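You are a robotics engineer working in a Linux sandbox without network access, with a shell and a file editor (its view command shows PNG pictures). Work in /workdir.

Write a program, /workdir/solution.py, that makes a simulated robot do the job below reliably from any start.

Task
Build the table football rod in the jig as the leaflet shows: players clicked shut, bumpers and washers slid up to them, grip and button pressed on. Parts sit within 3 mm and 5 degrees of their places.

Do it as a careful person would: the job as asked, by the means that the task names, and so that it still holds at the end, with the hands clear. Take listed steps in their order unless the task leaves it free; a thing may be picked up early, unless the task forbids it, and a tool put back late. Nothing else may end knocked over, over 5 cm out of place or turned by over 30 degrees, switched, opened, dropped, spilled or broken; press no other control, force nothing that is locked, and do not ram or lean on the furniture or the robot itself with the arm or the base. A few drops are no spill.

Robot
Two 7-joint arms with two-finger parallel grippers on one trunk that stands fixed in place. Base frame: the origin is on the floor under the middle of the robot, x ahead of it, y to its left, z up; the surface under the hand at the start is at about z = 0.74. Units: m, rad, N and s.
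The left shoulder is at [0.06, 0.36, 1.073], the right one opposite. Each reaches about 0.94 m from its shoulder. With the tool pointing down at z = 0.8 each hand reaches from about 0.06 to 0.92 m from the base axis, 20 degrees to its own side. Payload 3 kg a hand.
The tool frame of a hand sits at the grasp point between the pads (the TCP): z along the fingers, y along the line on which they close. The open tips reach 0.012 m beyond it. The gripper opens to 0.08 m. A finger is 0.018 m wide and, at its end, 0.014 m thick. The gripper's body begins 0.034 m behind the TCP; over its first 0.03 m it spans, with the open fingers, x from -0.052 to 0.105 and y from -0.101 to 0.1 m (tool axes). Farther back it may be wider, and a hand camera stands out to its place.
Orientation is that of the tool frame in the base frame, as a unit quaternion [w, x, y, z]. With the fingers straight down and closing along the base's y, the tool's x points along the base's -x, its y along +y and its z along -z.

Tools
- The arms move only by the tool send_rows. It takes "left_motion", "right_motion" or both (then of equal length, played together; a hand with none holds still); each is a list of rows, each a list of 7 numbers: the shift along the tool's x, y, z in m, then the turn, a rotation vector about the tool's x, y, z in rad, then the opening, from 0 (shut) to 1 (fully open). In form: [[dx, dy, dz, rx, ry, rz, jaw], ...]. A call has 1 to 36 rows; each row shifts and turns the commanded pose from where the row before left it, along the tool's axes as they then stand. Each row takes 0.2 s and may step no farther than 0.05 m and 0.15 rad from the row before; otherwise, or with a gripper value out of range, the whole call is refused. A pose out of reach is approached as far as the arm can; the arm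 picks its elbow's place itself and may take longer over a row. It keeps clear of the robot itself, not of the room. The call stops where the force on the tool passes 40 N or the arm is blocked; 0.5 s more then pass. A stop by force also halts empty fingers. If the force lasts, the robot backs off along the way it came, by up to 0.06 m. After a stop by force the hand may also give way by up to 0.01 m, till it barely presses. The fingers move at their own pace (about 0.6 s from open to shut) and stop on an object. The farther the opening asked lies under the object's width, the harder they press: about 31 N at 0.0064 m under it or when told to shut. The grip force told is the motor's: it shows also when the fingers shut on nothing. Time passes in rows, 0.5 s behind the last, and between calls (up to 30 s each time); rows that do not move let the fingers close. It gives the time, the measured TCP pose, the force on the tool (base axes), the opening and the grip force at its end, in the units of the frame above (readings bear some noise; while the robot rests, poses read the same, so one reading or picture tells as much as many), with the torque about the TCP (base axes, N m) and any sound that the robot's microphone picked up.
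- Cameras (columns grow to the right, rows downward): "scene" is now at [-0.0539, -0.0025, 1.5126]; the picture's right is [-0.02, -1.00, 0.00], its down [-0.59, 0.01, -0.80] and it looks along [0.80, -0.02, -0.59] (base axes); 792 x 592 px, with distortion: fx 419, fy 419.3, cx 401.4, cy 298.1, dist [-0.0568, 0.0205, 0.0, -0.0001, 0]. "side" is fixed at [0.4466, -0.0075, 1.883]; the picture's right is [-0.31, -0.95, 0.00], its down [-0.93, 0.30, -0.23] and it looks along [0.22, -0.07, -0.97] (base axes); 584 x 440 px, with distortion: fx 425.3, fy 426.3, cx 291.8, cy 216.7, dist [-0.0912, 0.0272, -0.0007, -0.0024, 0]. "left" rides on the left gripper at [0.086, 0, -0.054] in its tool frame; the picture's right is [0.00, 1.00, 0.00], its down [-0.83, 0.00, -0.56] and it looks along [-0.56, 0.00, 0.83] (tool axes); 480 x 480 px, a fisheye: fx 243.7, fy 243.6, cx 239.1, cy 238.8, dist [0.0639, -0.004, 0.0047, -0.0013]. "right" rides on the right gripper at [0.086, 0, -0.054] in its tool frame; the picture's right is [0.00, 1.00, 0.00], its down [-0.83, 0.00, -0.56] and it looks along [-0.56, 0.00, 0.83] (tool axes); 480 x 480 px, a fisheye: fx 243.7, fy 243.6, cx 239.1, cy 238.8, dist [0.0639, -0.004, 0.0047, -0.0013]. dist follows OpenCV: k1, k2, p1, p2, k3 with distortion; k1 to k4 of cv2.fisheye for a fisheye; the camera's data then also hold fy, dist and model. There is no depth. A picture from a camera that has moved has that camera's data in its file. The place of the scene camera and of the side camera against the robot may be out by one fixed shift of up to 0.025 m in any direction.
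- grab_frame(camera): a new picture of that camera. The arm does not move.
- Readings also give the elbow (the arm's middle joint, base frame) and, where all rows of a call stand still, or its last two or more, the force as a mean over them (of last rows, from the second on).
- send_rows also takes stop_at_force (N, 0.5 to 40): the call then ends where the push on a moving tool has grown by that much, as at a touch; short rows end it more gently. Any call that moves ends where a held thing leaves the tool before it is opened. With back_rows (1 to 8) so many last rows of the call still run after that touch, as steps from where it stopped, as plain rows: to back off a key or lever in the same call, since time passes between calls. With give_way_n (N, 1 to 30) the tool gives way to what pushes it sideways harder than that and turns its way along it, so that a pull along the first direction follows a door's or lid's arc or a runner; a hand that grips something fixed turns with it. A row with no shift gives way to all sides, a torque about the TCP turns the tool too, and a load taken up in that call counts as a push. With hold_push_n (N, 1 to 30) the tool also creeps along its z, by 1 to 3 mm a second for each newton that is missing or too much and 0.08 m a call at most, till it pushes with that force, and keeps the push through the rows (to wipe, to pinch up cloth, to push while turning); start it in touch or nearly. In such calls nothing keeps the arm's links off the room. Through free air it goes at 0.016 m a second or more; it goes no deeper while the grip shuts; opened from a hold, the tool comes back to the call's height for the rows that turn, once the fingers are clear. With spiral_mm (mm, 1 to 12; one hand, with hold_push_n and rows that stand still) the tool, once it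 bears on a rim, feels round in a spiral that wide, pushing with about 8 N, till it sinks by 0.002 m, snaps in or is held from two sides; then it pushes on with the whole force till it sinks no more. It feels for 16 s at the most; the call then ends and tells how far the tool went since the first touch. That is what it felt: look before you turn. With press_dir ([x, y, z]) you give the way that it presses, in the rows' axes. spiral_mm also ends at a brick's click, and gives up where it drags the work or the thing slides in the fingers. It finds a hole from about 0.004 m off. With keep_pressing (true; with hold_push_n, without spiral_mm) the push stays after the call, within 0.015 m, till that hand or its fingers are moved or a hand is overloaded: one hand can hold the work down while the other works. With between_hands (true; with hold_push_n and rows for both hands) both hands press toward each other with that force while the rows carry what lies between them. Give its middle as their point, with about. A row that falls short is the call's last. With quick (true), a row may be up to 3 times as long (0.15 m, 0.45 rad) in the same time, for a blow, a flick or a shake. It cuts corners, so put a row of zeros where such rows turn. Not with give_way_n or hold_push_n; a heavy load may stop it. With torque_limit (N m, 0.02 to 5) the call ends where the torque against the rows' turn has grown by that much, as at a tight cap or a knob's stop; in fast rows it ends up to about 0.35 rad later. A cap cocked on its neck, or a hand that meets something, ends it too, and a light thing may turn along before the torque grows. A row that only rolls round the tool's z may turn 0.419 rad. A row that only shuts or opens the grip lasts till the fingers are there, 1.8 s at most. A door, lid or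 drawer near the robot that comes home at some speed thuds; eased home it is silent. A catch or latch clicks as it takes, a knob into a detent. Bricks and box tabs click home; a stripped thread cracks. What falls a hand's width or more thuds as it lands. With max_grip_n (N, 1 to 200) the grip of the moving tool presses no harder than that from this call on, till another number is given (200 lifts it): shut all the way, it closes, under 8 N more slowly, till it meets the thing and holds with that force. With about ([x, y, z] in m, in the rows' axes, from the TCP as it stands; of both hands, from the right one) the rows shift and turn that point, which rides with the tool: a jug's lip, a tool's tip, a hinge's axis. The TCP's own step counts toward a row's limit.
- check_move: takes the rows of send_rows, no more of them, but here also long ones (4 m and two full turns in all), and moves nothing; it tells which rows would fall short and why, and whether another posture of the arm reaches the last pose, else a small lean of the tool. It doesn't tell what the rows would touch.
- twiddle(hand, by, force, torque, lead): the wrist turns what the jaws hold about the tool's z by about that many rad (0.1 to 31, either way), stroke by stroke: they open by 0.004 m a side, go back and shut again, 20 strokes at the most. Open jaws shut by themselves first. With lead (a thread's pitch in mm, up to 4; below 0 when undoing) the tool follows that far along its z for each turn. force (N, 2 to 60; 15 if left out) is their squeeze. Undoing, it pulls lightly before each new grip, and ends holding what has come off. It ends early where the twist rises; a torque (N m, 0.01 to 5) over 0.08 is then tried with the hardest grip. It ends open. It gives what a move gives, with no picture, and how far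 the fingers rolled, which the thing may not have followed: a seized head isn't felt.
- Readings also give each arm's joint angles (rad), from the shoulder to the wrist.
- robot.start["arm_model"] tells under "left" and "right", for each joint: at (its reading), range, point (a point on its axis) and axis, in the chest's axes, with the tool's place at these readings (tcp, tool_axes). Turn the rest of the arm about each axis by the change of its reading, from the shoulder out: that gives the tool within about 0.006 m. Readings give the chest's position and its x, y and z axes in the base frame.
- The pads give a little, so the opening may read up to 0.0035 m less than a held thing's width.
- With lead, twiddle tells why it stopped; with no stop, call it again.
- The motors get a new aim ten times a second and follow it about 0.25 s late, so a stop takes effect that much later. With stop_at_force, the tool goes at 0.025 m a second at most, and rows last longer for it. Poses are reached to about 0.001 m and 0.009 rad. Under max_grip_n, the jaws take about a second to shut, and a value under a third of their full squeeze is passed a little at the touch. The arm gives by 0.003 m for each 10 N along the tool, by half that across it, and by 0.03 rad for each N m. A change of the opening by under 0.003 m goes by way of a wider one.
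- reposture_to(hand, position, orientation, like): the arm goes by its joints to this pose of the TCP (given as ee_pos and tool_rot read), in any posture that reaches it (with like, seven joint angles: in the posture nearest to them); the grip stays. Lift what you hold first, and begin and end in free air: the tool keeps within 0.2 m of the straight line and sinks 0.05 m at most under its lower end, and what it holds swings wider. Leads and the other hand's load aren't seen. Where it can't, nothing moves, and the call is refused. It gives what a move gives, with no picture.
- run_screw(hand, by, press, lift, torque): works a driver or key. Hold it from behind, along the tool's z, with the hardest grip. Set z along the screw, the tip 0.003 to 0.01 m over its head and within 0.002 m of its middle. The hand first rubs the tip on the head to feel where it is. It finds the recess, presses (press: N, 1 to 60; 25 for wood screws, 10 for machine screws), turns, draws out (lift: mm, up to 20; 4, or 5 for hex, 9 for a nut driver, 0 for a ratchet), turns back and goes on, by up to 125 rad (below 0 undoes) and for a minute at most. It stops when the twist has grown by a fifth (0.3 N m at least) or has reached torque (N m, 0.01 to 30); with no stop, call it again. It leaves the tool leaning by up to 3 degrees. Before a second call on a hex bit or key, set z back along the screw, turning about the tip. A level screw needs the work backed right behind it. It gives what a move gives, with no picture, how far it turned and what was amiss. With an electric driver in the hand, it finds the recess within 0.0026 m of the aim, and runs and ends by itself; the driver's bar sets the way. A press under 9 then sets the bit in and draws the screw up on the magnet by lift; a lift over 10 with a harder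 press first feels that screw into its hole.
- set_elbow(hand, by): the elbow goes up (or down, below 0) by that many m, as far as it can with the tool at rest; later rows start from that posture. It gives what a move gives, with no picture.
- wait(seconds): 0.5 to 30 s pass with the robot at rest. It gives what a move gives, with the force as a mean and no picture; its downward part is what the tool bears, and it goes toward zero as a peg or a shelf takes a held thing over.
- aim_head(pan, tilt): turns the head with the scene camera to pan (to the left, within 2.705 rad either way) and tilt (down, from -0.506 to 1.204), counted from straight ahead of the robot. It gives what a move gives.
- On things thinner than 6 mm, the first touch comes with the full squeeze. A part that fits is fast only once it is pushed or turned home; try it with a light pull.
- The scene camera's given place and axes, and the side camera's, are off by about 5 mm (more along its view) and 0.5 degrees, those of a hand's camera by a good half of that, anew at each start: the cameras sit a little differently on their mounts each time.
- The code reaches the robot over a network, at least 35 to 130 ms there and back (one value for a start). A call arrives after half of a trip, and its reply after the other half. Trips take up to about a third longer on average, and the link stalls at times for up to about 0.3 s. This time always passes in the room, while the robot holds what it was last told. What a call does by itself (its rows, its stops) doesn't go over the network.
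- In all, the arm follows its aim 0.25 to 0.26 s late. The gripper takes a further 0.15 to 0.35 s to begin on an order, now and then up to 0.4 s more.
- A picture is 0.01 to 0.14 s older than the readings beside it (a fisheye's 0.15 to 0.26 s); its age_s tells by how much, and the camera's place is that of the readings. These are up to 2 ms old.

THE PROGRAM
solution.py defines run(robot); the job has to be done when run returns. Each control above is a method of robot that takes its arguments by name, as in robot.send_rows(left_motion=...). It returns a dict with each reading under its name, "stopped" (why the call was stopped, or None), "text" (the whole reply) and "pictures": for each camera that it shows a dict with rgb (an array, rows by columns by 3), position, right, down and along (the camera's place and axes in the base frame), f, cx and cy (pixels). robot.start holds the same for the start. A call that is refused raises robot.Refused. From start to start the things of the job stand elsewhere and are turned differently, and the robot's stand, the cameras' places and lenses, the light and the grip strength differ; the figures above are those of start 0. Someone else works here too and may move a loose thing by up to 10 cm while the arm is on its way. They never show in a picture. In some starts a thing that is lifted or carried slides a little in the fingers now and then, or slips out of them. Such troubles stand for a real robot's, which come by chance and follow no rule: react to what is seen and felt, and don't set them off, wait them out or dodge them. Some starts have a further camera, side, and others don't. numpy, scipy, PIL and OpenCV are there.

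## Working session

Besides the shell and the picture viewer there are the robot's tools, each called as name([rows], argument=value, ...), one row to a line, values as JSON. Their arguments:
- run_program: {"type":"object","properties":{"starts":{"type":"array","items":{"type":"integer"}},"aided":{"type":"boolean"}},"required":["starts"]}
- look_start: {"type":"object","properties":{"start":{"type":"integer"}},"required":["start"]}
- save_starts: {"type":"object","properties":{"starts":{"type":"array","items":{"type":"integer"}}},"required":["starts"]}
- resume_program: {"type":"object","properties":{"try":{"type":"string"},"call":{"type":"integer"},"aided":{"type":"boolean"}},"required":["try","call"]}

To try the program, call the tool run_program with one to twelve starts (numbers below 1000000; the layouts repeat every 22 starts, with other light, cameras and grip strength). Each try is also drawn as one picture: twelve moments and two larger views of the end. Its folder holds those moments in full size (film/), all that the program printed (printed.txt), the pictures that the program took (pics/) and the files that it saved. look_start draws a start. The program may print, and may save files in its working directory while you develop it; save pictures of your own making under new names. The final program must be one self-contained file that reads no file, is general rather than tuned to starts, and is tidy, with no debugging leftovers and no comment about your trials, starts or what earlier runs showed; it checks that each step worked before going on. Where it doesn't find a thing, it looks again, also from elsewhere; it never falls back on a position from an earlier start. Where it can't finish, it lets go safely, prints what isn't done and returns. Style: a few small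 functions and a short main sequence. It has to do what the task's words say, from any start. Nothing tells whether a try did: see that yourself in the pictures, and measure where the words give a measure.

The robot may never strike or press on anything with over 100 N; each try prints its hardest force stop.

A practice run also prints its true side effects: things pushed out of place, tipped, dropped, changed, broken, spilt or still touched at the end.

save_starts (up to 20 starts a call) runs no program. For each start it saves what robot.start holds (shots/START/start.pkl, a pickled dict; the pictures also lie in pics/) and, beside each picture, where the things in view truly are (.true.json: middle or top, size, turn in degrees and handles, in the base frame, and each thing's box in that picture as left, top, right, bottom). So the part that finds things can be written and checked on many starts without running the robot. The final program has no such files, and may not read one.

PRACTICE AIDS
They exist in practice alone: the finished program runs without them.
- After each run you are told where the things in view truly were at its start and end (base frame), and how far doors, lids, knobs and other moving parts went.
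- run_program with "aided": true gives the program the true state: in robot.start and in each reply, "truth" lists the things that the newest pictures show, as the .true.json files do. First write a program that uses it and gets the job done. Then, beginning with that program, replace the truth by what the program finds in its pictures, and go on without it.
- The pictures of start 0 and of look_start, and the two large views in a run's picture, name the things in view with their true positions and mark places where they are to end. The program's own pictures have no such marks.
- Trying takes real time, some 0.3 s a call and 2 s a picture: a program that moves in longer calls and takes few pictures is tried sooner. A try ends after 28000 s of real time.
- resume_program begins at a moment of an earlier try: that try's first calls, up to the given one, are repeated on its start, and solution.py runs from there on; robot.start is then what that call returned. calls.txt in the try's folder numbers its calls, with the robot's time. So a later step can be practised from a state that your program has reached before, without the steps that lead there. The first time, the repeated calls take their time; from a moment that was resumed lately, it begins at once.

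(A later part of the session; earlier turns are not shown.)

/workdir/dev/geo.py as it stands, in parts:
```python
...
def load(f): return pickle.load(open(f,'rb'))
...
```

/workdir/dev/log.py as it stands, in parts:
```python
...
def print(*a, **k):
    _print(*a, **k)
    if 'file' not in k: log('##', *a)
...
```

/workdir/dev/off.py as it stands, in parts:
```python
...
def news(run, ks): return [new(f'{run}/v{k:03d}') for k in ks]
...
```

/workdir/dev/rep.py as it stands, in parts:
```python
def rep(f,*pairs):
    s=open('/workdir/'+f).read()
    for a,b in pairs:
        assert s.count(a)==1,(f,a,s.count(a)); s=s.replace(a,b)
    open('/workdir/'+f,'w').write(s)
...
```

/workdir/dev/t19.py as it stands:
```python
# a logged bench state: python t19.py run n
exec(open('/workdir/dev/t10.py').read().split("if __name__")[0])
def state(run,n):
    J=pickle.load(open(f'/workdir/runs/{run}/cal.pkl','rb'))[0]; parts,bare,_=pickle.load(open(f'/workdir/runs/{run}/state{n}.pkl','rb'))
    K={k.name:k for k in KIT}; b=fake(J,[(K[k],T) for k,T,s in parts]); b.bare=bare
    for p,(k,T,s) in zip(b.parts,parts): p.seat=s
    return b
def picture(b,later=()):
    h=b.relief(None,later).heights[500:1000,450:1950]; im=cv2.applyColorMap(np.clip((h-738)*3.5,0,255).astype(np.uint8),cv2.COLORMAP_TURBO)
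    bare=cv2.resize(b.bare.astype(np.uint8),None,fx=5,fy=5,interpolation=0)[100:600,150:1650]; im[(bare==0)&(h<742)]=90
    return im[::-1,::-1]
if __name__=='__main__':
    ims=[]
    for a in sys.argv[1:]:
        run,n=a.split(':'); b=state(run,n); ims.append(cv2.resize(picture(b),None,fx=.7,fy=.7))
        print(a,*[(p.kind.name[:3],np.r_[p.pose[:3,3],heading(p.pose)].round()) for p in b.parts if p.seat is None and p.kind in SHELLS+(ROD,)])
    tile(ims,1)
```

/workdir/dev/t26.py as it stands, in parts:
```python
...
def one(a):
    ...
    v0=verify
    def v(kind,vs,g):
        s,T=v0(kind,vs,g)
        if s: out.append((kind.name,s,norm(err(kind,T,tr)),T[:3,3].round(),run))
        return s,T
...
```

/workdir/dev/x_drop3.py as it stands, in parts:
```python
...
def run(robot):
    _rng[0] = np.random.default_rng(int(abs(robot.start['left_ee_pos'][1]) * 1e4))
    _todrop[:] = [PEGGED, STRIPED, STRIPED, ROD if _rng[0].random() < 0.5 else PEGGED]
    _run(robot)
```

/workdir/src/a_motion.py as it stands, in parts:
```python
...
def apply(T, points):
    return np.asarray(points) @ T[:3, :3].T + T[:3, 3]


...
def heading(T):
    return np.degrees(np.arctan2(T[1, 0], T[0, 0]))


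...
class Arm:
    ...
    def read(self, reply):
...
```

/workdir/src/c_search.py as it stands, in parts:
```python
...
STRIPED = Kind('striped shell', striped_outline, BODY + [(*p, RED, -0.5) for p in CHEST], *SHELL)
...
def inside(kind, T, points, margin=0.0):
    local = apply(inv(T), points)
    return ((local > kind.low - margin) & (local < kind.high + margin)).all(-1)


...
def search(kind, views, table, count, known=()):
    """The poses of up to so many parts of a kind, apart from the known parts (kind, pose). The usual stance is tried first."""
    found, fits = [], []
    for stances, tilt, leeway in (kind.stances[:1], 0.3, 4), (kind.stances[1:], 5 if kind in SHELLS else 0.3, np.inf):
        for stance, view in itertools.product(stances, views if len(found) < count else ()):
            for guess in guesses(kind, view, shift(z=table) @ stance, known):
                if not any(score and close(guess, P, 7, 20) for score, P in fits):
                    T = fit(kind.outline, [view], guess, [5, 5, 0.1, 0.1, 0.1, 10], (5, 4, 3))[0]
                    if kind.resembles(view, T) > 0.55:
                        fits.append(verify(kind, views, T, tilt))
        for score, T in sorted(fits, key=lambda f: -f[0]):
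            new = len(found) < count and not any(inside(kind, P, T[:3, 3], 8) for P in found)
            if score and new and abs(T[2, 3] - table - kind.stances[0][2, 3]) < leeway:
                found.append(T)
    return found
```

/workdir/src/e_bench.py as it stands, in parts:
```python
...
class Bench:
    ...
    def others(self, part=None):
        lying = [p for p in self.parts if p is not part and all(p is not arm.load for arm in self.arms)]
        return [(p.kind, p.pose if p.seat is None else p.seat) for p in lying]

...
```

```bash
cd /workdir && cat > /tmp/e.py <<'EOF'
exec(open('dev/rep.py').read())
rep('src/c_search.py',
('''@ stance, known):
                if not''','''@ stance, [*known, *((kind, P) for P in found)]):
                if not'''))
EOF
python3 /tmp/e.py; sed -n '/^def search/,$p' src/c_search.py; cat > dev/t32.py <<'EOF'
exec(open("/workdir/dev/t19.py").read().rsplit("if __name__",1)[0])
run='029_start4'; J,m=pickle.load(open(f'/workdir/runs/{run}/cal.pkl','rb'))
for h in m: ARMS[h].mount=m[h]
b=state(run,3); b.parts=[p for p in b.parts if p.seat is not None]
v0=verify
def verify(k,vs,g,t):
    s,T=v0(k,vs,g,t); print(t,apply(g,(-23,0,0)),round(heading(g)),round(s,2),apply(T,(-23,0,0))); return s,T
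print([apply(T,(-23,0,0)) for T in search(STRIPED,news(run,range(81,93)),b.table,2,b.others())])
print([(k.name,T[:3,3].round()) for k,T in b.others()])
EOF
python3 dev/t32.py
```

```text
def search(kind, views, table, count, known=()):
    """The poses of up to so many parts of a kind, apart from the known parts (kind, pose). The usual stance is tried first."""
    found, fits = [], []
    for stances, tilt, leeway in (kind.stances[:1], 0.3, 4), (kind.stances[1:], 5 if kind in SHELLS else 0.3, np.inf):
        for stance, view in itertools.product(stances, views if len(found) < count else ()):
            for guess in guesses(kind, view, shift(z=table) @ stance, [*known, *((kind, P) for P in found)]):
                if not any(score and close(guess, P, 7, 20) for score, P in fits):
                    T = fit(kind.outline, [view], guess, [5, 5, 0.1, 0.1, 0.1, 10], (5, 4, 3))[0]
                    if kind.resembles(view, T) > 0.55:
                        fits.append(verify(kind, views, T, tilt))
        for score, T in sorted(fits, key=lambda f: -f[0]):
            new = len(found) < count and not any(inside(kind, P, T[:3, 3], 8) for P in found)
            if score and new and abs(T[2, 3] - table - kind.stances[0][2, 3]) < leeway:
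                found.append(T)
    return found


0.3 [ 661.77 -385.13  747.62] -35 1.95 [ 661.1  -379.33  755.5 ]
0.3 [ 640.43 -383.3   747.62] -174 0 [ 641.29 -378.67  749.86]
0.3 [ 653.2  -392.05  747.62] -58 0 [ 656.99 -385.19  751.25]
0.3 [801.41  92.62 747.62] 137 0 [798.39  91.71 745.17]
0.3 [ 801.44 -106.19  747.62] 25 0 [ 802.73 -106.28  746.76]
0.3 [799.7   96.83 747.62] 27 0 [799.51  97.23 747.68]
0.3 [ 633.24 -396.02  747.62] -84 0 [ 640.22 -395.12  749.9 ]
0.3 [ 794.76 -356.61  747.62] -81 0 [ 794.54 -359.7   745.4 ]
0.3 [ 808.75 -350.56  747.62] -52 0 [ 807.66 -349.51  745.06]
0.3 [541.54 302.97 747.62] -38 0 [538.37 300.25 744.16]
0.3 [545.62 248.29 747.62] -37 0 [545.91 252.95 748.73]
0.3 [ 662.26 -376.23  747.62] -29 1.95 [ 661.09 -379.33  755.51]
0.3 [ 655.97 -357.61  747.62] 104 0 [ 654.05 -358.7   748.17]
0.3 [ 668.06 -358.16  747.62] 87 0 [ 669.05 -356.81  748.27]
0.3 [ 722.58 -408.12  747.62] 1 1.72 [ 722.06 -407.46  747.96]
0.3 [ 666.92 -355.23  747.62] 3 0 [ 666.7  -366.62  752.54]
0.3 [ 643.02 -393.35  747.62] -69 0 [ 651.45 -390.12  750.75]
0.3 [ 783.72 -303.33  747.62] -59 0 [ 784.96 -299.02  747.46]
0.3 [ 716.9  -429.85  747.62] -30 0 [ 719.7  -427.68  745.58]
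0.3 [ 792.98 -293.64  747.62] -36 0 [ 792.15 -295.21  750.03]
0.3 [802.75  -0.81 747.62] -116 0 [806.21  -3.47 744.81]
0.3 [826.13  -6.71 747.63] -97 0 [822.34  -2.24 758.93]
0.3 [794.    -8.31 747.62] -52 0 [793.96  -9.23 747.6 ]
0.3 [805.    -0.31 747.62] -27 0 [804.8    4.1  747.57]
0.3 [798.03  46.29 747.62] 149 0 [797.21  47.13 753.55]
0.3 [793.6   -4.95 747.62] -160 0 [795.87  -7.65 742.12]
0.3 [851.3   46.66 747.62] 2 0 [856.    44.69 751.72]
0.3 [805.57  39.58 747.62] 24 0 [806.9   37.02 746.7 ]
0.3 [757.92  99.82 747.62] 163 0 [752.7   96.74 744.69]
0.3 [763.91  93.06 747.62] 128 0 [762.18  93.25 746.61]
0.3 [ 750.33 -365.59  747.62] -52 0 [ 751.62 -364.01  749.88]
0.3 [763.17  92.71 747.62] 41 0 [762.82  92.21 746.5 ]
0.3 [770.6   42.47 747.62] -129 0 [768.66  46.98 745.73]
0.3 [ 749.37 -366.37  747.62] -84 0 [ 744.5  -365.52  751.15]
0.3 [ 818.17 -291.17  747.62] 24 0 [ 818.33 -289.68  750.24]
0.3 [ 790.72 -295.4   747.62] 136 0 [ 793.96 -295.08  747.24]
0.3 [760.84  45.04 747.63] -36 0 [761.79  43.1  749.7 ]
0.3 [718.12 107.95 747.62] 109 0 [720.47 104.96 750.19]
0.3 [541.8  269.76 747.62] -19 0 [544.79 270.92 749.46]
0.3 [546.58 189.54 747.62] 0 0 [544.47 193.84 743.11]
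0.3 [ 793.67 -234.68  747.62] 87 0 [ 793.19 -239.83  746.93]
0.3 [ 757.5  -238.64  747.62] 35 0 [ 758.83 -240.84  750.3 ]
0.3 [ 748.68 -237.47  747.62] 78 0 [ 746.37 -238.03  748.08]
0.3 [ 778.33 -235.7   747.62] 113 0 [ 774.8  -236.58  751.91]
0.3 [ 714.68 -381.7   747.62] 30 0 [ 714.12 -381.78  746.51]
0.3 [ 641.54 -359.81  747.63] 119 0 [ 645.08 -362.94  753.1 ]
0.3 [ 648.25 -247.11  747.62] -95 0 [ 643.97 -248.51  746.08]
0.3 [ 678.06 -242.29  747.63] -42 0 [ 678.91 -235.88  748.54]
0.3 [826.45  67.   747.62] 26 0 [823.42  65.42 754.53]
0.3 [840.1   23.15 747.62] -35 0 [840.05  23.4  747.67]
0.3 [ 657.28 -239.53  747.62] -65 0 [ 653.6  -246.01  746.4 ]
0.3 [ 669.   -195.45  747.62] 67 0 [ 661.19 -190.78  748.24]
0.3 [652.61  71.05 747.62] 68 0 [652.54  72.38 748.25]
0.3 [792.76  94.37 747.62] 90 0 [799.6   96.57 745.97]
0.3 [645.83  71.93 747.63] 100 0 [647.67  71.73 749.95]
0.3 [ 606.88 -210.44  747.62] -178 0 [ 604.95 -206.53  751.46]
0.3 [ 628.65 -242.24  747.62] -116 0 [ 628.32 -242.11  749.35]
0.3 [ 665.   -380.27  747.63] -31 1.95 [ 661.09 -379.33  755.5 ]
0.3 [ 656.69 -357.93  747.62] 105 0 [ 654.08 -358.72  748.2 ]
0.3 [ 654.55 -388.84  747.63] -51 0 [ 659.75 -381.94  751.75]
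0.3 [ 667.72 -358.33  747.62] 2 0 [ 666.58 -367.51  753.44]
0.3 [ 640.41 -395.8   747.62] -73 0 [ 646.13 -393.25  750.73]
0.3 [ 643.09 -378.87  747.62] -169 0 [ 641.97 -372.63  751.8 ]
0.3 [ 772.67 -388.45  747.62] 3 0 [ 769.96 -401.9   751.27]
0.3 [ 758.54 -205.65  747.62] -165 0 [ 756.13 -211.06  739.1 ]
0.3 [ 774.07 -202.42  747.62] -128 0 [ 773.75 -195.8   750.2 ]
0.3 [770.15  -0.49 747.62] -120 0 [770.69   1.69 753.52]
0.3 [781.59  -4.83 747.62] -107 0 [775.83  -3.97 748.02]
0.3 [ 786.61 -208.37  747.63] -93 0 [ 790.54 -211.86  744.45]
0.3 [ 753.84 -204.06  747.62] -56 0 [ 754.69 -207.08  745.75]
0.3 [759.37  -7.91 747.62] -57 0 [758.61  -9.03 742.09]
0.3 [ 771.72 -203.15  747.62] -46 0 [ 773.32 -204.4   743.74]
0.3 [815.86  -5.61 747.62] -101 0 [814.35  -6.22 746.09]
5 [ 638.87 -375.78  759.62] -174 0 [ 639.4  -373.01  757.5 ]
5 [ 653.41 -384.79  759.62] -57 0 [ 655.41 -386.03  756.35]
5 [783.75  89.19 759.62] 163 0 [784.63  88.86 755.83]
5 [791.96  82.19 759.62] 136 0 [789.52  81.72 760.73]
5 [ 796.31 -108.64  759.62] 25 0 [ 797.73 -106.75  758.41]
5 [796.28  82.8  759.62] 21 0 [794.98  80.4  761.92]
5 [805.36  85.62 759.62] 120 0 [807.44  82.04 757.32]
5 [795.65  32.09 759.62] -141 0 [797.33  33.15 755.2 ]
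5 [ 633.6  -389.09  759.62] -82 0 [ 639.23 -394.24  751.31]
5 [ 650.71 -362.11  759.62] 104 0 [ 650.94 -361.86  762.06]
5 [ 665.51 -366.28  759.62] 86 0 [ 662.36 -363.88  754.17]
5 [ 795.61 -246.63  759.62] 42 0 [ 799.43 -249.8   760.96]
5 [ 644.03 -398.58  759.62] -66 0 [ 650.1  -390.86  753.24]
5 [ 775.66 -312.42  759.62] -61 0 [ 774.94 -313.36  759.49]
5 [ 714.8  -432.39  759.62] -28 0 [ 715.18 -428.92  761.75]
5 [ 793.06 -307.69  759.62] -39 0 [ 794.32 -304.18  768.51]
5 [ 714.52 -387.64  759.62] 28 0 [ 715.6  -387.09  756.3 ]
5 [ 807.43 -249.3   759.62] 100 0 [ 807.93 -249.89  758.12]
5 [789.68   6.37 759.62] -122 0 [790.     4.25 752.54]
5 [788.72  -2.24 759.62] -53 0 [792.27  -1.26 759.5 ]
5 [798.93   5.54 759.62] -26 0 [798.37   4.14 755.42]
5 [787.25   1.92 759.62] -160 0 [785.69   0.67 760.27]
5 [791.02  51.4  759.62] 147 0 [795.85  56.13 760.57]
5 [821.06  -1.91 759.63] -89 0 [821.94  -2.64 759.79]
5 [776.64  81.53 759.62] 41 0 [778.47  81.47 758.37]
5 [759.02  88.89 759.62] 162 0 [762.41  85.55 764.68]
5 [764.12  82.29 759.62] 131 0 [764.12  83.36 759.66]
5 [ 753.91 -357.86  759.62] -56 0 [ 752.98 -358.67  759.52]
5 [763.69  90.79 759.62] 39 0 [760.62  92.82 753.51]
5 [764.93  33.07 759.62] -138 0 [766.05  28.19 765.14]
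5 [780.84  36.72 759.62] -118 0 [777.51  32.6  768.21]
5 [ 817.98 -278.42  759.62] 29 0 [ 819.26 -275.27  762.31]
5 [ 791.69 -286.89  759.62] 135 0 [ 793.09 -283.1   763.29]
5 [655.16  31.6  759.62] -64 0 [654.71  31.17 758.72]
5 [ 761.3  -247.5   759.62] 34 0 [ 761.01 -248.7   760.76]
5 [ 752.91 -246.61  759.62] 77 0 [ 753.9  -247.05  759.45]
5 [ 763.94 -309.42  759.62] -35 0 [ 765.17 -307.36  763.78]
5 [ 721.01 -385.1   759.62] 29 0 [ 720.5  -385.76  759.89]
5 [ 773.79 -247.03  759.62] 119 0 [ 773.39 -247.77  760.14]
5 [ 644.23 -175.76  759.62] 87 0 [ 648.09 -168.53  759.9 ]
5 [ 662.93 -179.4   759.62] 67 0 [ 655.81 -170.87  758.73]
5 [ 641.4  -231.67  759.62] -90 0 [ 637.96 -234.57  755.81]
5 [ 659.56 -230.72  759.62] -64 0 [ 653.8  -232.    755.82]
5 [ 808.43 -125.75  759.63] 36 0 [ 810.6  -127.2   762.36]
5 [813.87  69.52 759.63] 23 0 [816.08  71.19 759.63]
5 [869.23 -36.09 759.62] 27 0 [863.3  -36.02 762.09]
5 [648.08  66.71 759.62] 68 0 [645.37  66.93 764.18]
5 [636.55  66.38 759.62] 80 0 [643.76  67.93 763.29]
5 [636.91  65.79 759.62] 107 0 [640.39  67.39 762.41]
5 [ 650.06 -356.26  759.62] 107 0 [ 652.17 -359.14  756.88]
5 [ 661.96 -356.67  759.62] 3 0 [ 666.   -367.8   756.61]
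5 [ 640.78 -392.62  759.62] -68 0 [ 649.65 -391.03  754.08]
5 [ 659.8  -351.68  759.62] 87 0 [ 660.31 -353.96  760.8 ]
5 [ 637.29 -374.5   759.62] -176 0 [ 639.35 -372.8   757.73]
5 [ 821.45 -347.56  759.62] -110 0 [ 823.13 -349.71  763.77]
5 [ 812.26 -346.84  759.62] -109 0 [ 816.23 -348.59  761.37]
5 [ 805.79 -333.7   759.62] -133 0 [ 806.49 -337.19  759.94]
5 [ 759.42 -180.54  759.62] -165 0 [ 759.68 -173.52  762.71]
5 [ 773.85 -187.25  759.62] -128 0 [ 771.06 -190.29  754.33]
5 [771.87   4.25 759.62] -121 0 [768.78   6.86 762.91]
5 [787.95  -1.81 759.62] -92 0 [793.38  -1.34 758.99]
5 [ 784.59 -184.41  759.62] -98 0 [ 785.75 -185.99  762.62]
5 [797.47  -1.55 759.62] -90 0 [793.38  -1.28 759.08]
5 [ 756.12 -197.    759.63] -59 0 [ 754.66 -197.02  760.48]
5 [763.68  -1.7  759.62] -54 0 [762.57  -1.68 764.98]
5 [ 774.39 -187.07  759.62] -45 0 [ 776.93 -185.56  755.61]
5 [ 661.94 -353.51  787.62] -27 0 [ 660.31 -358.49  788.23]
5 [ 650.78 -364.22  787.62] -64 0 [ 648.82 -367.74  784.75]
5 [772.42  58.64 787.62] 135 0 [770.52  56.81 788.85]
5 [ 637.76 -349.49  787.62] 175 0 [ 638.77 -354.49  783.9 ]
5 [762.83  64.21 787.62] 164 0 [764.54  56.83 787.45]
5 [ 698.17 -393.65  787.62] -70 0 [ 696.84 -397.15  788.16]
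5 [786.45  56.34 787.62] 17 0 [786.07  50.52 789.74]
5 [ 782.68 -108.96  787.62] 34 0 [ 784.65 -114.48  789.55]
5 [773.03   8.93 787.62] -141 0 [771.8    7.51 787.01]
5 [ 632.78 -366.43  787.62] -82 0 [ 635.33 -371.2   788.1 ]
5 [ 641.65 -375.89  787.62] 120 0 [ 642.45 -375.67  785.2 ]
5 [ 710.21 -396.53  787.62] 30 0 [ 709.9  -395.17  787.46]
5 [ 780.95 -272.21  787.62] 32 0 [ 780.28 -274.95  788.71]
5 [ 770.59 -266.11  787.62] 68 0 [ 770.63 -264.9   791.58]
5 [ 643.11 -413.08  787.62] -67 0 [ 643.76 -412.    784.07]
5 [ 778.3  -323.94  787.63] -40 0 [ 782.68 -317.74  795.87]
5 [ 707.34 -439.34  787.62] -27 0 [ 712.21 -428.54  776.41]
5 [ 776.57 -275.1   787.62] 114 0 [ 778.64 -276.06  787.3 ]
5 [ 762.02 -335.43  787.62] -61 0 [ 767.07 -335.46  788.95]
5 [822.14 -98.59 787.62] 10 0 [ 817.63 -101.84  792.89]
5 [781.85  11.25 787.62] -106 0 [783.91   9.77 786.77]
5 [778.01  15.35 787.63] -45 0 [783.21  23.07 792.36]
5 [783.83  20.03 787.62] -29 0 [784.93  24.6  787.97]
5 [821.84  23.35 787.62] -49 0 [822.51  28.3  789.94]
5 [ 661.88 -338.63  787.62] 175 0 [ 661.12 -340.54  788.19]
5 [ 766.4  -331.22  787.62] -49 0 [ 767.91 -334.61  791.95]
5 [778.95  63.08 787.62] 32 0 [783.32  58.66 788.21]
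5 [769.92  12.98 787.62] -136 0 [770.51  13.45 791.65]
5 [765.66  54.21 787.62] 142 0 [766.71  48.68 789.61]
5 [749.26  74.49 787.62] 84 0 [744.8   72.72 785.95]
5 [ 784.79 -328.89  787.62] -98 0 [ 785.8  -321.6   787.95]
5 [539.43 278.7  787.62] -30 0 [536.56 277.07 786.82]
5 [541.14 263.18 787.62] -38 0 [542.83 263.33 788.6 ]
5 [548.58 213.54 787.62] 0 0 [553.31 213.42 788.5 ]
5 [ 766.79 -272.29  787.62] 129 0 [ 768.24 -271.99  786.38]
5 [ 778.39 -275.39  787.62] 38 0 [ 778.74 -277.11  791.41]
5 [ 770.01 -267.86  787.62] 46 0 [ 772.39 -268.69  790.95]
5 [ 769.18 -325.57  787.62] -40 0 [ 774.21 -327.88  791.84]
5 [ 787.61 -275.3   787.62] 96 0 [ 791.87 -275.42  787.13]
5 [ 777.05 -160.04  787.63] -41 0 [ 781.35 -149.57  785.03]
5 [ 675.29 -366.27  787.62] 137 0 [ 673.9  -366.75  785.04]
5 [ 688.24 -393.27  787.62] -33 0 [ 689.96 -394.36  781.63]
5 [ 733.65 -260.79  787.62] 108 0 [ 737.   -260.15  789.27]
5 [ 776.28 -159.73  787.62] -119 0 [ 780.49 -163.55  790.07]
5 [789.19  25.55 787.62] -32 0 [785.36  29.23 790.8 ]
5 [ 628.28 -205.79  787.62] -90 0 [ 627.88 -209.45  778.14]
5 [ 781.38 -105.62  787.62] 29 0 [ 785.59 -117.73  790.49]
5 [787.09  54.09 787.63] 15 0 [787.08  40.1  789.52]
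5 [636.58  54.5  787.62] 69 0 [636.06  57.25 781.49]
5 [ 761.84 -265.87  787.63] 72 0 [ 764.44 -263.36  791.26]
5 [628.65  56.76 787.62] 91 0 [631.43  59.44 784.62]
5 [ 637.11 -217.48  787.62] -80 0 [ 636.41 -219.13  787.89]
5 [ 643.59 -371.54  787.61] -32 0 [ 645.1  -374.13  784.93]
5 [ 630.2  -390.31  787.62] -70 0 [ 630.1  -390.24  788.58]
5 [ 642.48 -344.8   787.62] 99 0 [ 639.55 -344.87  783.13]
5 [ 622.43 -369.45  787.62] -158 0 [ 625.06 -369.01  786.59]
5 [ 788.35 -346.72  787.63] -116 0 [ 784.73 -344.43  788.75]
5 [ 778.47 -344.95  787.63] -117 0 [ 781.47 -345.05  792.09]
5 [ 780.75 -321.44  787.62] -31 0 [ 781.48 -315.38  793.58]
5 [772.84  19.33 787.62] -125 0 [773.33  18.62 789.56]
5 [ 775.43 -106.43  787.63] 128 0 [ 772.15 -113.32  789.72]
5 [ 768.54 -148.11  787.62] -149 0 [ 765.22 -142.43  783.38]
5 [ 780.57 -149.62  787.62] -125 0 [ 779.74 -148.58  787.74]
5 [787.14  10.42 787.62] -103 0 [793.82  10.38 801.58]
5 [779.43  19.16 787.62] -42 0 [782.78  22.08 791.9 ]
5 [ 781.61 -148.55  787.62] -27 0 [ 786.37 -136.9   791.8 ]
5 [799.2   67.07 787.62] 165 0 [803.31  66.78 791.66]
5 [ 762.32 -106.95  787.63] 155 0 [ 766.25 -111.08  787.12]
[array([ 722.06, -407.46,  747.96])]
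[('pegged shell', array([ 810., -300.,  788.])), ('pegged shell', array([ 810., -130.,  788.])), ('pegged shell', array([810.,  40., 788.])), ('rod', array([ 810., -475.,  794.])), ('striped shell', array([ 810., -300.,  801.]))]
```

```bash
cd /workdir && cat > /tmp/e.py <<'EOF'
exec(open('dev/rep.py').read())
rep('src/c_search.py',
('not any(inside(kind, P, T[:3, 3], 8) for P in found)','not any(inside(kind, P, apply(T, kind.marks[:, :3].mean(0)), 8) for P in found)'))
EOF
python3 /tmp/e.py; OMP_NUM_THREADS=1 python3 dev/t31.py 029_start4:2:62:4 029_start4:3:81:4 029_start0:0:16:4 029_start3:0:21:4; sed -i 's/def v(kind,vs,g):/def v(kind,vs,g,t):/; s/v0(kind,vs,g)/v0(kind,vs,g,t)/' dev/t26.py;  OMP_NUM_THREADS=1 python3 dev/t26.py 2>&1 | cut -c1-150
```

```text
029_start4:2:62:4 13 20s st2 st2 st2(tilt 1/10) R0
029_start4:3:81:4 12 20s st5(tilt 0/12) r14>675,-400,0 R0
029_start0:0:16:4 13 33s pe1 pe1 pe2(tilt 11/163) st1 st1 st26(tilt 11/0) r13>575,-200,90 R1 R0
029_start3:0:21:4 11 35s pe1 pe1(tilt 8/8) st2 st2
025_start30 13 pe1 pe2 pe1 st1 st1 st2 ro1 gr2 bu0 bu0 wa2 wa0 bu1
025_start29 13 pe0 pe0 pe0 st1 st1 st1 ro1 gr2 bu1 bu0 wa1 wa1 bu1
025_start32 13 pe2 pe1 pe1 st1 st2 st1 ro1 gr1 bu1 bu1 wa1 wa1 bu0
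025_start31 13 pe0 pe0 pe1 st1 st1 st1 ro1 gr1 bu1 bu1 wa1 wa0 bu1
025_start33 13 pe1 pe1 pe1 st1 st2 st2 ro1 gr2 bu1 bu1 wa1 wa1 bu2
025_start35 13 pe2 pe1 pe1 st1 st1 st1 ro2 gr3 bu1 bu1 wa2 wa1 bu1
025_start37 13 pe1 pe2 pe1 st2 st2 st2 ro2 gr2 bu1 bu1 wa2 wa2 bu2
025_start38 13 pe2 pe1 pe2 st2 st1 st1 ro2 gr2 bu0 bu0 wa0 wa1 bu1
025_start40 13 pe1 pe1 pe1 st1 st2 st1 ro2 gr2 bu0 bu0 wa1 wa0 bu1
025_start39 13 pe1 pe1 pe1 st2 st2 st2 ro2 gr2 bu1 bu1 wa1 wa8 bu2
025_start42 13 pe1 pe1 pe1 st1 st1 st1 ro1 gr2 bu1 bu0 wa1 wa1 bu1
025_start41 13 pe0 pe1 pe0 st1 st1 st1 ro2 gr2 bu0 bu0 wa1 wa1 bu1
027_start1 13 pe1 pe1 pe1 st1 st1 st1 ro2 gr1 bu1 bu1 wa2 wa1 bu0
027_start14 13 pe0 pe1 pe1 st0 st1 st0 ro2 gr2 bu1 bu1 wa1 wa1 bu1
027_start6 13 pe1 pe1 pe1 st2 st2 st2 ro3 gr2 bu1 bu0 wa1 wa2 bu1
027_start9 13 pe1 pe1 pe1 st1 st1 st1 ro1 gr2 bu1 bu0 wa1 wa5 bu1
pegged shell 188 [1.68 1.98 2.03 2.05] 0 []
striped shell 64 [1.7  1.87 1.96 2.02] 2 [(1.57, 7), (1.57, 6)]
rod 9 [1.94 1.95 1.96 1.96] 14 [(2.01, 4), (2.0, 6), (2.0, 5), (1.98, 10), (1.98, 9), (1.96, 13), (1.96, 11), (1.96, 5), (1.96, 5), (1.94, 5)]
grip 17 [1.53 1.57 1.65 1.68] 7 [(1.62, 9), (1.61, 7), (1.56, 8), (1.53, 6), (1.51, 5), (1.5, 5), (1.44, 4)]
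bumper 175 [1.34 1.53 1.75 1.92] 8 [(1.67, 221), (1.67, 221), (1.65, 220), (1.63, 221), (1.63, 219), (1.63, 219), (1.62, 221), (1.61, 221)]
washer 70 [1.19 1.47 1.77 1.83] 104 [(1.91, 5), (1.91, 5), (1.9, 7), (1.9, 6), (1.9, 6), (1.9, 5), (1.9, 5), (1.89, 7), (1.89, 7), (1.89, 6)]
button 78 [1.53 1.61 1.67 1.75] 87 [(1.91, 9), (1.91, 7), (1.91, 7), (1.91, 7), (1.9, 9), (1.9, 9), (1.9, 9), (1.9, 9), (1.9, 9), (1.9, 7)]
```

```bash
cd /workdir && sed -i 's/ROD if _rng\[0\].random() < 0.5 else PEGGED/PEGGED if _rng[0].random() < 0.5 else PEGGED/' dev/x_drop3.py && cat src/[a-z]_*.py dev/log.py dev/x_drop3.py > solution.py; python3 -c "import ast;ast.parse(open('solution.py').read())"; cp -r src /tmp/src_030
```

```text
(no output)
```

run_program(starts=[3,5,10,11,13], aided=true)

```text
start 3: the program ran to its end; ended at 1268 s after 541 calls; force stops 1, the hardest at 44 N; side effects: none; picture: runs/030_start3/film.png
truly, at the start (base frame, m): steel rod middle [0.905, -0.13, 0.777], turned 90.0 degrees; pegged player shell middle [0.798, 0.188, 0.749], turned 44.0 degrees; pegged player shell middle [0.582, 0.144, 0.749], turned 172.0 degrees; pegged player shell middle [0.703, 0.351, 0.749], turned -69.0 degrees; rubber bumper middle [0.639, 0.005, 0.763], turned 0.0 degrees; nylon washer middle [0.641, 0.056, 0.763], turned -180.0 degrees; rubber bumper middle [0.639, -0.265, 0.763], turned 0.0 degrees; nylon washer middle [0.642, -0.316, 0.763], turned -180.0 degrees; striped player shell middle [0.811, -0.45, 0.746], turned -133.0 degrees; striped player shell middle [0.635, -0.422, 0.746], turned -62.0 degrees; striped player shell middle [0.664, -0.571, 0.746], turned -162.0 degrees; wooden grip middle [0.641, -0.1, 0.762], turned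 180.0 degrees; end button middle [0.641, -0.199, 0.761], turned 134.0 degrees
truly, at the end (base frame, m): steel rod middle [0.909, -0.148, 0.765], turned -177.0 degrees; pegged player shell middle [0.884, -0.115, 0.771], turned -85.0 degrees; pegged player shell middle [0.852, -0.256, 0.766], turned -90.0 degrees; pegged player shell middle [0.789, 0.042, 0.791], turned -81.0 degrees; rubber bumper middle [0.639, 0.005, 0.763], turned 0.0 degrees; nylon washer middle [0.641, 0.056, 0.763], turned -180.0 degrees; rubber bumper middle [0.639, -0.265, 0.763], turned 0.0 degrees; nylon washer middle [0.642, -0.316, 0.763], turned -180.0 degrees; striped player shell middle [0.789, 0.04, 0.802], turned -90.0 degrees; striped player shell middle [0.766, -0.219, 0.761], turned -131.0 degrees; striped player shell middle [0.888, -0.115, 0.781], turned -85.0 degrees; wooden grip middle [0.641, -0.1, 0.762], turned 180.0 degrees; end button middle [0.641, -0.199, 0.761], turned 134.0 degrees; floor fan vanes middle [0.45, 0.764, 0.99], turned to 0.0 degrees (shut 0.0, open 180.0)
truly, parts that move: floor fan vanes turns from 0 (shut) to 180 (open) degrees: 0 at the start, 0 to 0 on the way, 0 at the end
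middle pegged shell: injected drop
middle pegged shell: injected drop
room for the rod: injected drop
right striped shell: injected drop
left striped shell: stopped in row 10 (right hand): the force on the tool passed its limit at 44 N (the readings are from after the stop); the commanded pose is now the measured one
left striped shell: a player does not shut
right striped shell: a striped shell has come off
right striped shell: no striped shell is to be seen
right striped shell: no striped shell is to be seen
right striped shell: no striped shell is to be seen
right striped shell: no striped shell is to be seen
right striped shell: no striped shell is to be seen
Not done: right striped shell, middle striped shell, left striped shell

start 5: the program ran to its end; ended at 1285 s after 602 calls; force stops 0; side effects: none; picture: runs/030_start5/film.png
truly, at the start (base frame, m): steel rod middle [0.905, -0.13, 0.777], turned 90.0 degrees; pegged player shell middle [0.751, 0.304, 0.749], turned -146.0 degrees; pegged player shell middle [0.631, 0.144, 0.749], turned 146.0 degrees; pegged player shell middle [0.61, 0.331, 0.749], turned 22.0 degrees; rubber bumper middle [0.639, 0.005, 0.763], turned 0.0 degrees; nylon washer middle [0.641, 0.056, 0.763], turned -180.0 degrees; rubber bumper middle [0.639, -0.265, 0.763], turned 0.0 degrees; nylon washer middle [0.642, -0.316, 0.763], turned -180.0 degrees; striped player shell middle [0.641, -0.435, 0.747], turned -87.0 degrees; striped player shell middle [0.643, -0.578, 0.746], turned -140.0 degrees; striped player shell middle [0.791, -0.497, 0.746], turned -174.0 degrees; wooden grip middle [0.641, -0.1, 0.762], turned 180.0 degrees; end button middle [0.641, -0.199, 0.761], turned 134.0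 degrees
truly, at the end (base frame, m): steel rod middle [0.794, -0.106, 0.8], turned 0.0 degrees; pegged player shell middle [0.787, 0.041, 0.789], turned -90.0 degrees; pegged player shell middle [0.785, -0.231, 0.763], turned 110.0 degrees; pegged player shell middle [0.787, -0.129, 0.789], turned -90.0 degrees; rubber bumper middle [0.639, 0.005, 0.763], turned 0.0 degrees; nylon washer middle [0.641, 0.056, 0.763], turned -180.0 degrees; rubber bumper middle [0.639, -0.265, 0.763], turned 0.0 degrees; nylon washer middle [0.642, -0.316, 0.763], turned -180.0 degrees; striped player shell middle [0.641, -0.435, 0.747], turned -87.0 degrees; striped player shell middle [0.643, -0.578, 0.746], turned -140.0 degrees; striped player shell middle [0.729, -0.497, 0.747], turned -46.0 degrees; wooden grip middle [0.641, -0.1, 0.762], turned 180.0 degrees; end button middle [0.641, -0.199, 0.761], turned 135.0 degrees; floor fan vanes middle [0.45, 0.764, 0.99], turned to 0.0 degrees (shut 0.0, open 180.0)
truly, parts that move: floor fan vanes turns from 0 (shut) to 180 (open) degrees: 0 at the start, 0 to 0 on the way, 0 at the end
right pegged shell: injected drop
right pegged shell: injected drop
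left pegged shell: there is no room to handle the pegged shell
left pegged shell: there is no room to handle the pegged shell
left pegged shell: there is no room to handle the pegged shell
room for the rod: injected drop
rod: the rod does not lie in the shells
rod: the fingers did not close on the rod
rod: the pegs have not found the holes in the rod
rod: the pegs have not found the holes in the rod
rod: the pegs have not found the holes in the rod
rod: the pegs have not found the holes in the rod
Not done: rod, right striped shell, middle striped shell, left striped shell

start 10: the program ran to its end; ended at 704 s after 341 calls; force stops 0; side effects: none; picture: runs/030_start10/film.png
truly, at the start (base frame, m): steel rod middle [0.905, -0.13, 0.777], turned 90.0 degrees; pegged player shell middle [0.582, -0.014, 0.749], turned 5.0 degrees; pegged player shell middle [0.663, 0.149, 0.749], turned 82.0 degrees; pegged player shell middle [0.74, 0.309, 0.749], turned 23.0 degrees; rubber bumper middle [0.639, 0.005, 0.763], turned 0.0 degrees; nylon washer middle [0.641, 0.056, 0.763], turned -180.0 degrees; rubber bumper middle [0.639, -0.265, 0.763], turned 0.0 degrees; nylon washer middle [0.642, -0.316, 0.763], turned -180.0 degrees; striped player shell middle [0.629, -0.39, 0.746], turned -47.0 degrees; striped player shell middle [0.731, -0.526, 0.747], turned -89.0 degrees; striped player shell middle [0.745, -0.607, 0.746], turned -111.0 degrees; wooden grip middle [0.641, -0.1, 0.762], turned 180.0 degrees; end button middle [0.641, -0.199, 0.761], turned 134.0 degrees
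truly, at the end (base frame, m): steel rod middle [0.785, 0.048, 0.8], turned -175.0 degrees; pegged player shell middle [0.787, 0.041, 0.789], turned -90.0 degrees; pegged player shell middle [0.788, -0.13, 0.789], turned -90.0 degrees; pegged player shell middle [0.777, -0.001, 0.763], turned 83.0 degrees; rubber bumper middle [0.639, 0.005, 0.763], turned -1.0 degrees; nylon washer middle [0.641, 0.056, 0.763], turned -180.0 degrees; rubber bumper middle [0.639, -0.265, 0.763], turned 0.0 degrees; nylon washer middle [0.642, -0.316, 0.763], turned -180.0 degrees; striped player shell middle [0.629, -0.39, 0.746], turned -47.0 degrees; striped player shell middle [0.731, -0.526, 0.747], turned -89.0 degrees; striped player shell middle [0.745, -0.607, 0.746], turned -111.0 degrees; wooden grip middle [0.641, -0.1, 0.762], turned 180.0 degrees; end button middle [0.641, -0.199, 0.761], turned 134.0 degrees; floor fan vanes middle [0.45, 0.764, 0.99], turned to 0.0 degrees (shut 0.0, open 180.0)
truly, parts that move: floor fan vanes turns from 0 (shut) to 180 (open) degrees: 0 at the start, 0 to 0 on the way, 0 at the end
middle pegged shell: injected drop
middle pegged shell: injected drop
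rod: the rod does not lie in the shells
rod: the fingers did not close on the rod
rod: the rod is not where it was
rod: the rod is not where it was
rod: the rod is not where it was
rod: the rod is not where it was
Not done: rod, right striped shell, middle striped shell, left striped shell

start 11: the program ran to its end; ended at 1001 s after 503 calls; force stops 0; side effects: none; picture: runs/030_start11/film.png
truly, at the start (base frame, m): steel rod middle [0.905, -0.13, 0.777], turned 90.0 degrees; pegged player shell middle [0.562, 0.066, 0.749], turned 6.0 degrees; pegged player shell middle [0.774, 0.217, 0.749], turned -158.0 degrees; pegged player shell middle [0.629, 0.345, 0.749], turned 119.0 degrees; rubber bumper middle [0.639, 0.005, 0.763], turned 0.0 degrees; nylon washer middle [0.641, 0.056, 0.763], turned -180.0 degrees; rubber bumper middle [0.639, -0.265, 0.763], turned 0.0 degrees; nylon washer middle [0.642, -0.316, 0.763], turned -180.0 degrees; striped player shell middle [0.687, -0.438, 0.746], turned -50.0 degrees; striped player shell middle [0.847, -0.475, 0.746], turned 167.0 degrees; striped player shell middle [0.712, -0.541, 0.746], turned -93.0 degrees; wooden grip middle [0.641, -0.1, 0.762], turned 180.0 degrees; end button middle [0.641, -0.199, 0.761], turned 134.0 degrees
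truly, at the end (base frame, m): steel rod middle [0.81, -0.164, 0.793], turned 32.0 degrees; pegged player shell middle [0.788, 0.04, 0.789], turned -89.0 degrees; pegged player shell middle [0.787, -0.299, 0.789], turned -90.0 degrees; pegged player shell middle [0.787, -0.129, 0.789], turned -89.0 degrees; rubber bumper middle [0.639, 0.005, 0.763], turned 0.0 degrees; nylon washer middle [0.641, 0.056, 0.763], turned -180.0 degrees; rubber bumper middle [0.639, -0.265, 0.763], turned 0.0 degrees; nylon washer middle [0.642, -0.316, 0.763], turned -180.0 degrees; striped player shell middle [0.788, 0.04, 0.8], turned -90.0 degrees; striped player shell middle [0.787, -0.299, 0.8], turned -90.0 degrees; striped player shell middle [0.787, -0.129, 0.8], turned -90.0 degrees; wooden grip middle [0.641, -0.1, 0.762], turned 180.0 degrees; end button middle [0.641, -0.198, 0.761], turned 4.0 degrees; floor fan vanes middle [0.45, 0.764, 0.99], turned to 0.0 degrees (shut 0.0, open 180.0)
truly, parts that move: floor fan vanes turns from 0 (shut) to 180 (open) degrees: 0 at the start, 0 to 0 on the way, 0 at the end
survey: out of reach
right pegged shell: injected drop
right pegged shell: injected drop
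middle striped shell: injected drop
left striped shell: stopped in row 8 (right hand): the held thing left the tool; the commanded pose is now the measured one
left striped shell: injected drop
The rod is built.

start 13: the program ran to its end; ended at 942 s after 482 calls; force stops 0; side effects: none; picture: runs/030_start13/film.png
truly, at the start (base frame, m): steel rod middle [0.905, -0.13, 0.777], turned 90.0 degrees; pegged player shell middle [0.57, -0.105, 0.749], turned -171.0 degrees; pegged player shell middle [0.64, 0.191, 0.749], turned 106.0 degrees; pegged player shell middle [0.739, 0.369, 0.749], turned -103.0 degrees; rubber bumper middle [0.639, 0.005, 0.763], turned 0.0 degrees; nylon washer middle [0.641, 0.056, 0.763], turned -180.0 degrees; rubber bumper middle [0.639, -0.265, 0.763], turned 0.0 degrees; nylon washer middle [0.642, -0.316, 0.763], turned -180.0 degrees; striped player shell middle [0.583, -0.366, 0.746], turned -1.0 degrees; striped player shell middle [0.82, -0.453, 0.746], turned -165.0 degrees; striped player shell middle [0.736, -0.612, 0.746], turned -67.0 degrees; wooden grip middle [0.641, -0.1, 0.762], turned 180.0 degrees; end button middle [0.641, -0.199, 0.761], turned 134.0 degrees
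truly, at the end (base frame, m): steel rod middle [0.936, 0.453, 0.747], turned -89.0 degrees; pegged player shell middle [0.787, -0.13, 0.789], turned -90.0 degrees; pegged player shell middle [0.764, -0.023, 0.771], turned -19.0 degrees; pegged player shell middle [0.787, 0.04, 0.789], turned -90.0 degrees; rubber bumper middle [0.639, 0.005, 0.763], turned 0.0 degrees; nylon washer middle [0.641, 0.056, 0.763], turned -180.0 degrees; rubber bumper middle [0.639, -0.265, 0.763], turned 0.0 degrees; nylon washer middle [0.642, -0.316, 0.763], turned -180.0 degrees; striped player shell middle [0.583, -0.366, 0.746], turned -1.0 degrees; striped player shell middle [0.723, -0.44, 0.747], turned -90.0 degrees; striped player shell middle [0.736, -0.612, 0.746], turned -67.0 degrees; wooden grip middle [0.641, -0.1, 0.762], turned 180.0 degrees; end button middle [0.641, -0.199, 0.761], turned 135.0 degrees; floor fan vanes middle [0.45, 0.764, 0.99], turned to 0.0 degrees (shut 0.0, open 180.0)
truly, parts that move: floor fan vanes turns from 0 (shut) to 180 (open) degrees: 0 at the start, 0 to 0 on the way, 0 at the end
middle pegged shell: injected drop
middle pegged shell: injected drop
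room for the rod: injected drop
rod: the pegs have not found the holes in the rod
rod: the pegs have not found the holes in the rod
rod: the rod does not lie in the shells
rod: the fingers did not close on the rod
rod: stopped in row 10 (left hand): the held thing left the tool; the commanded pose is now the measured one
rod: the rod is not to be seen
Not done: rod, right striped shell, middle striped shell, left striped shell
```

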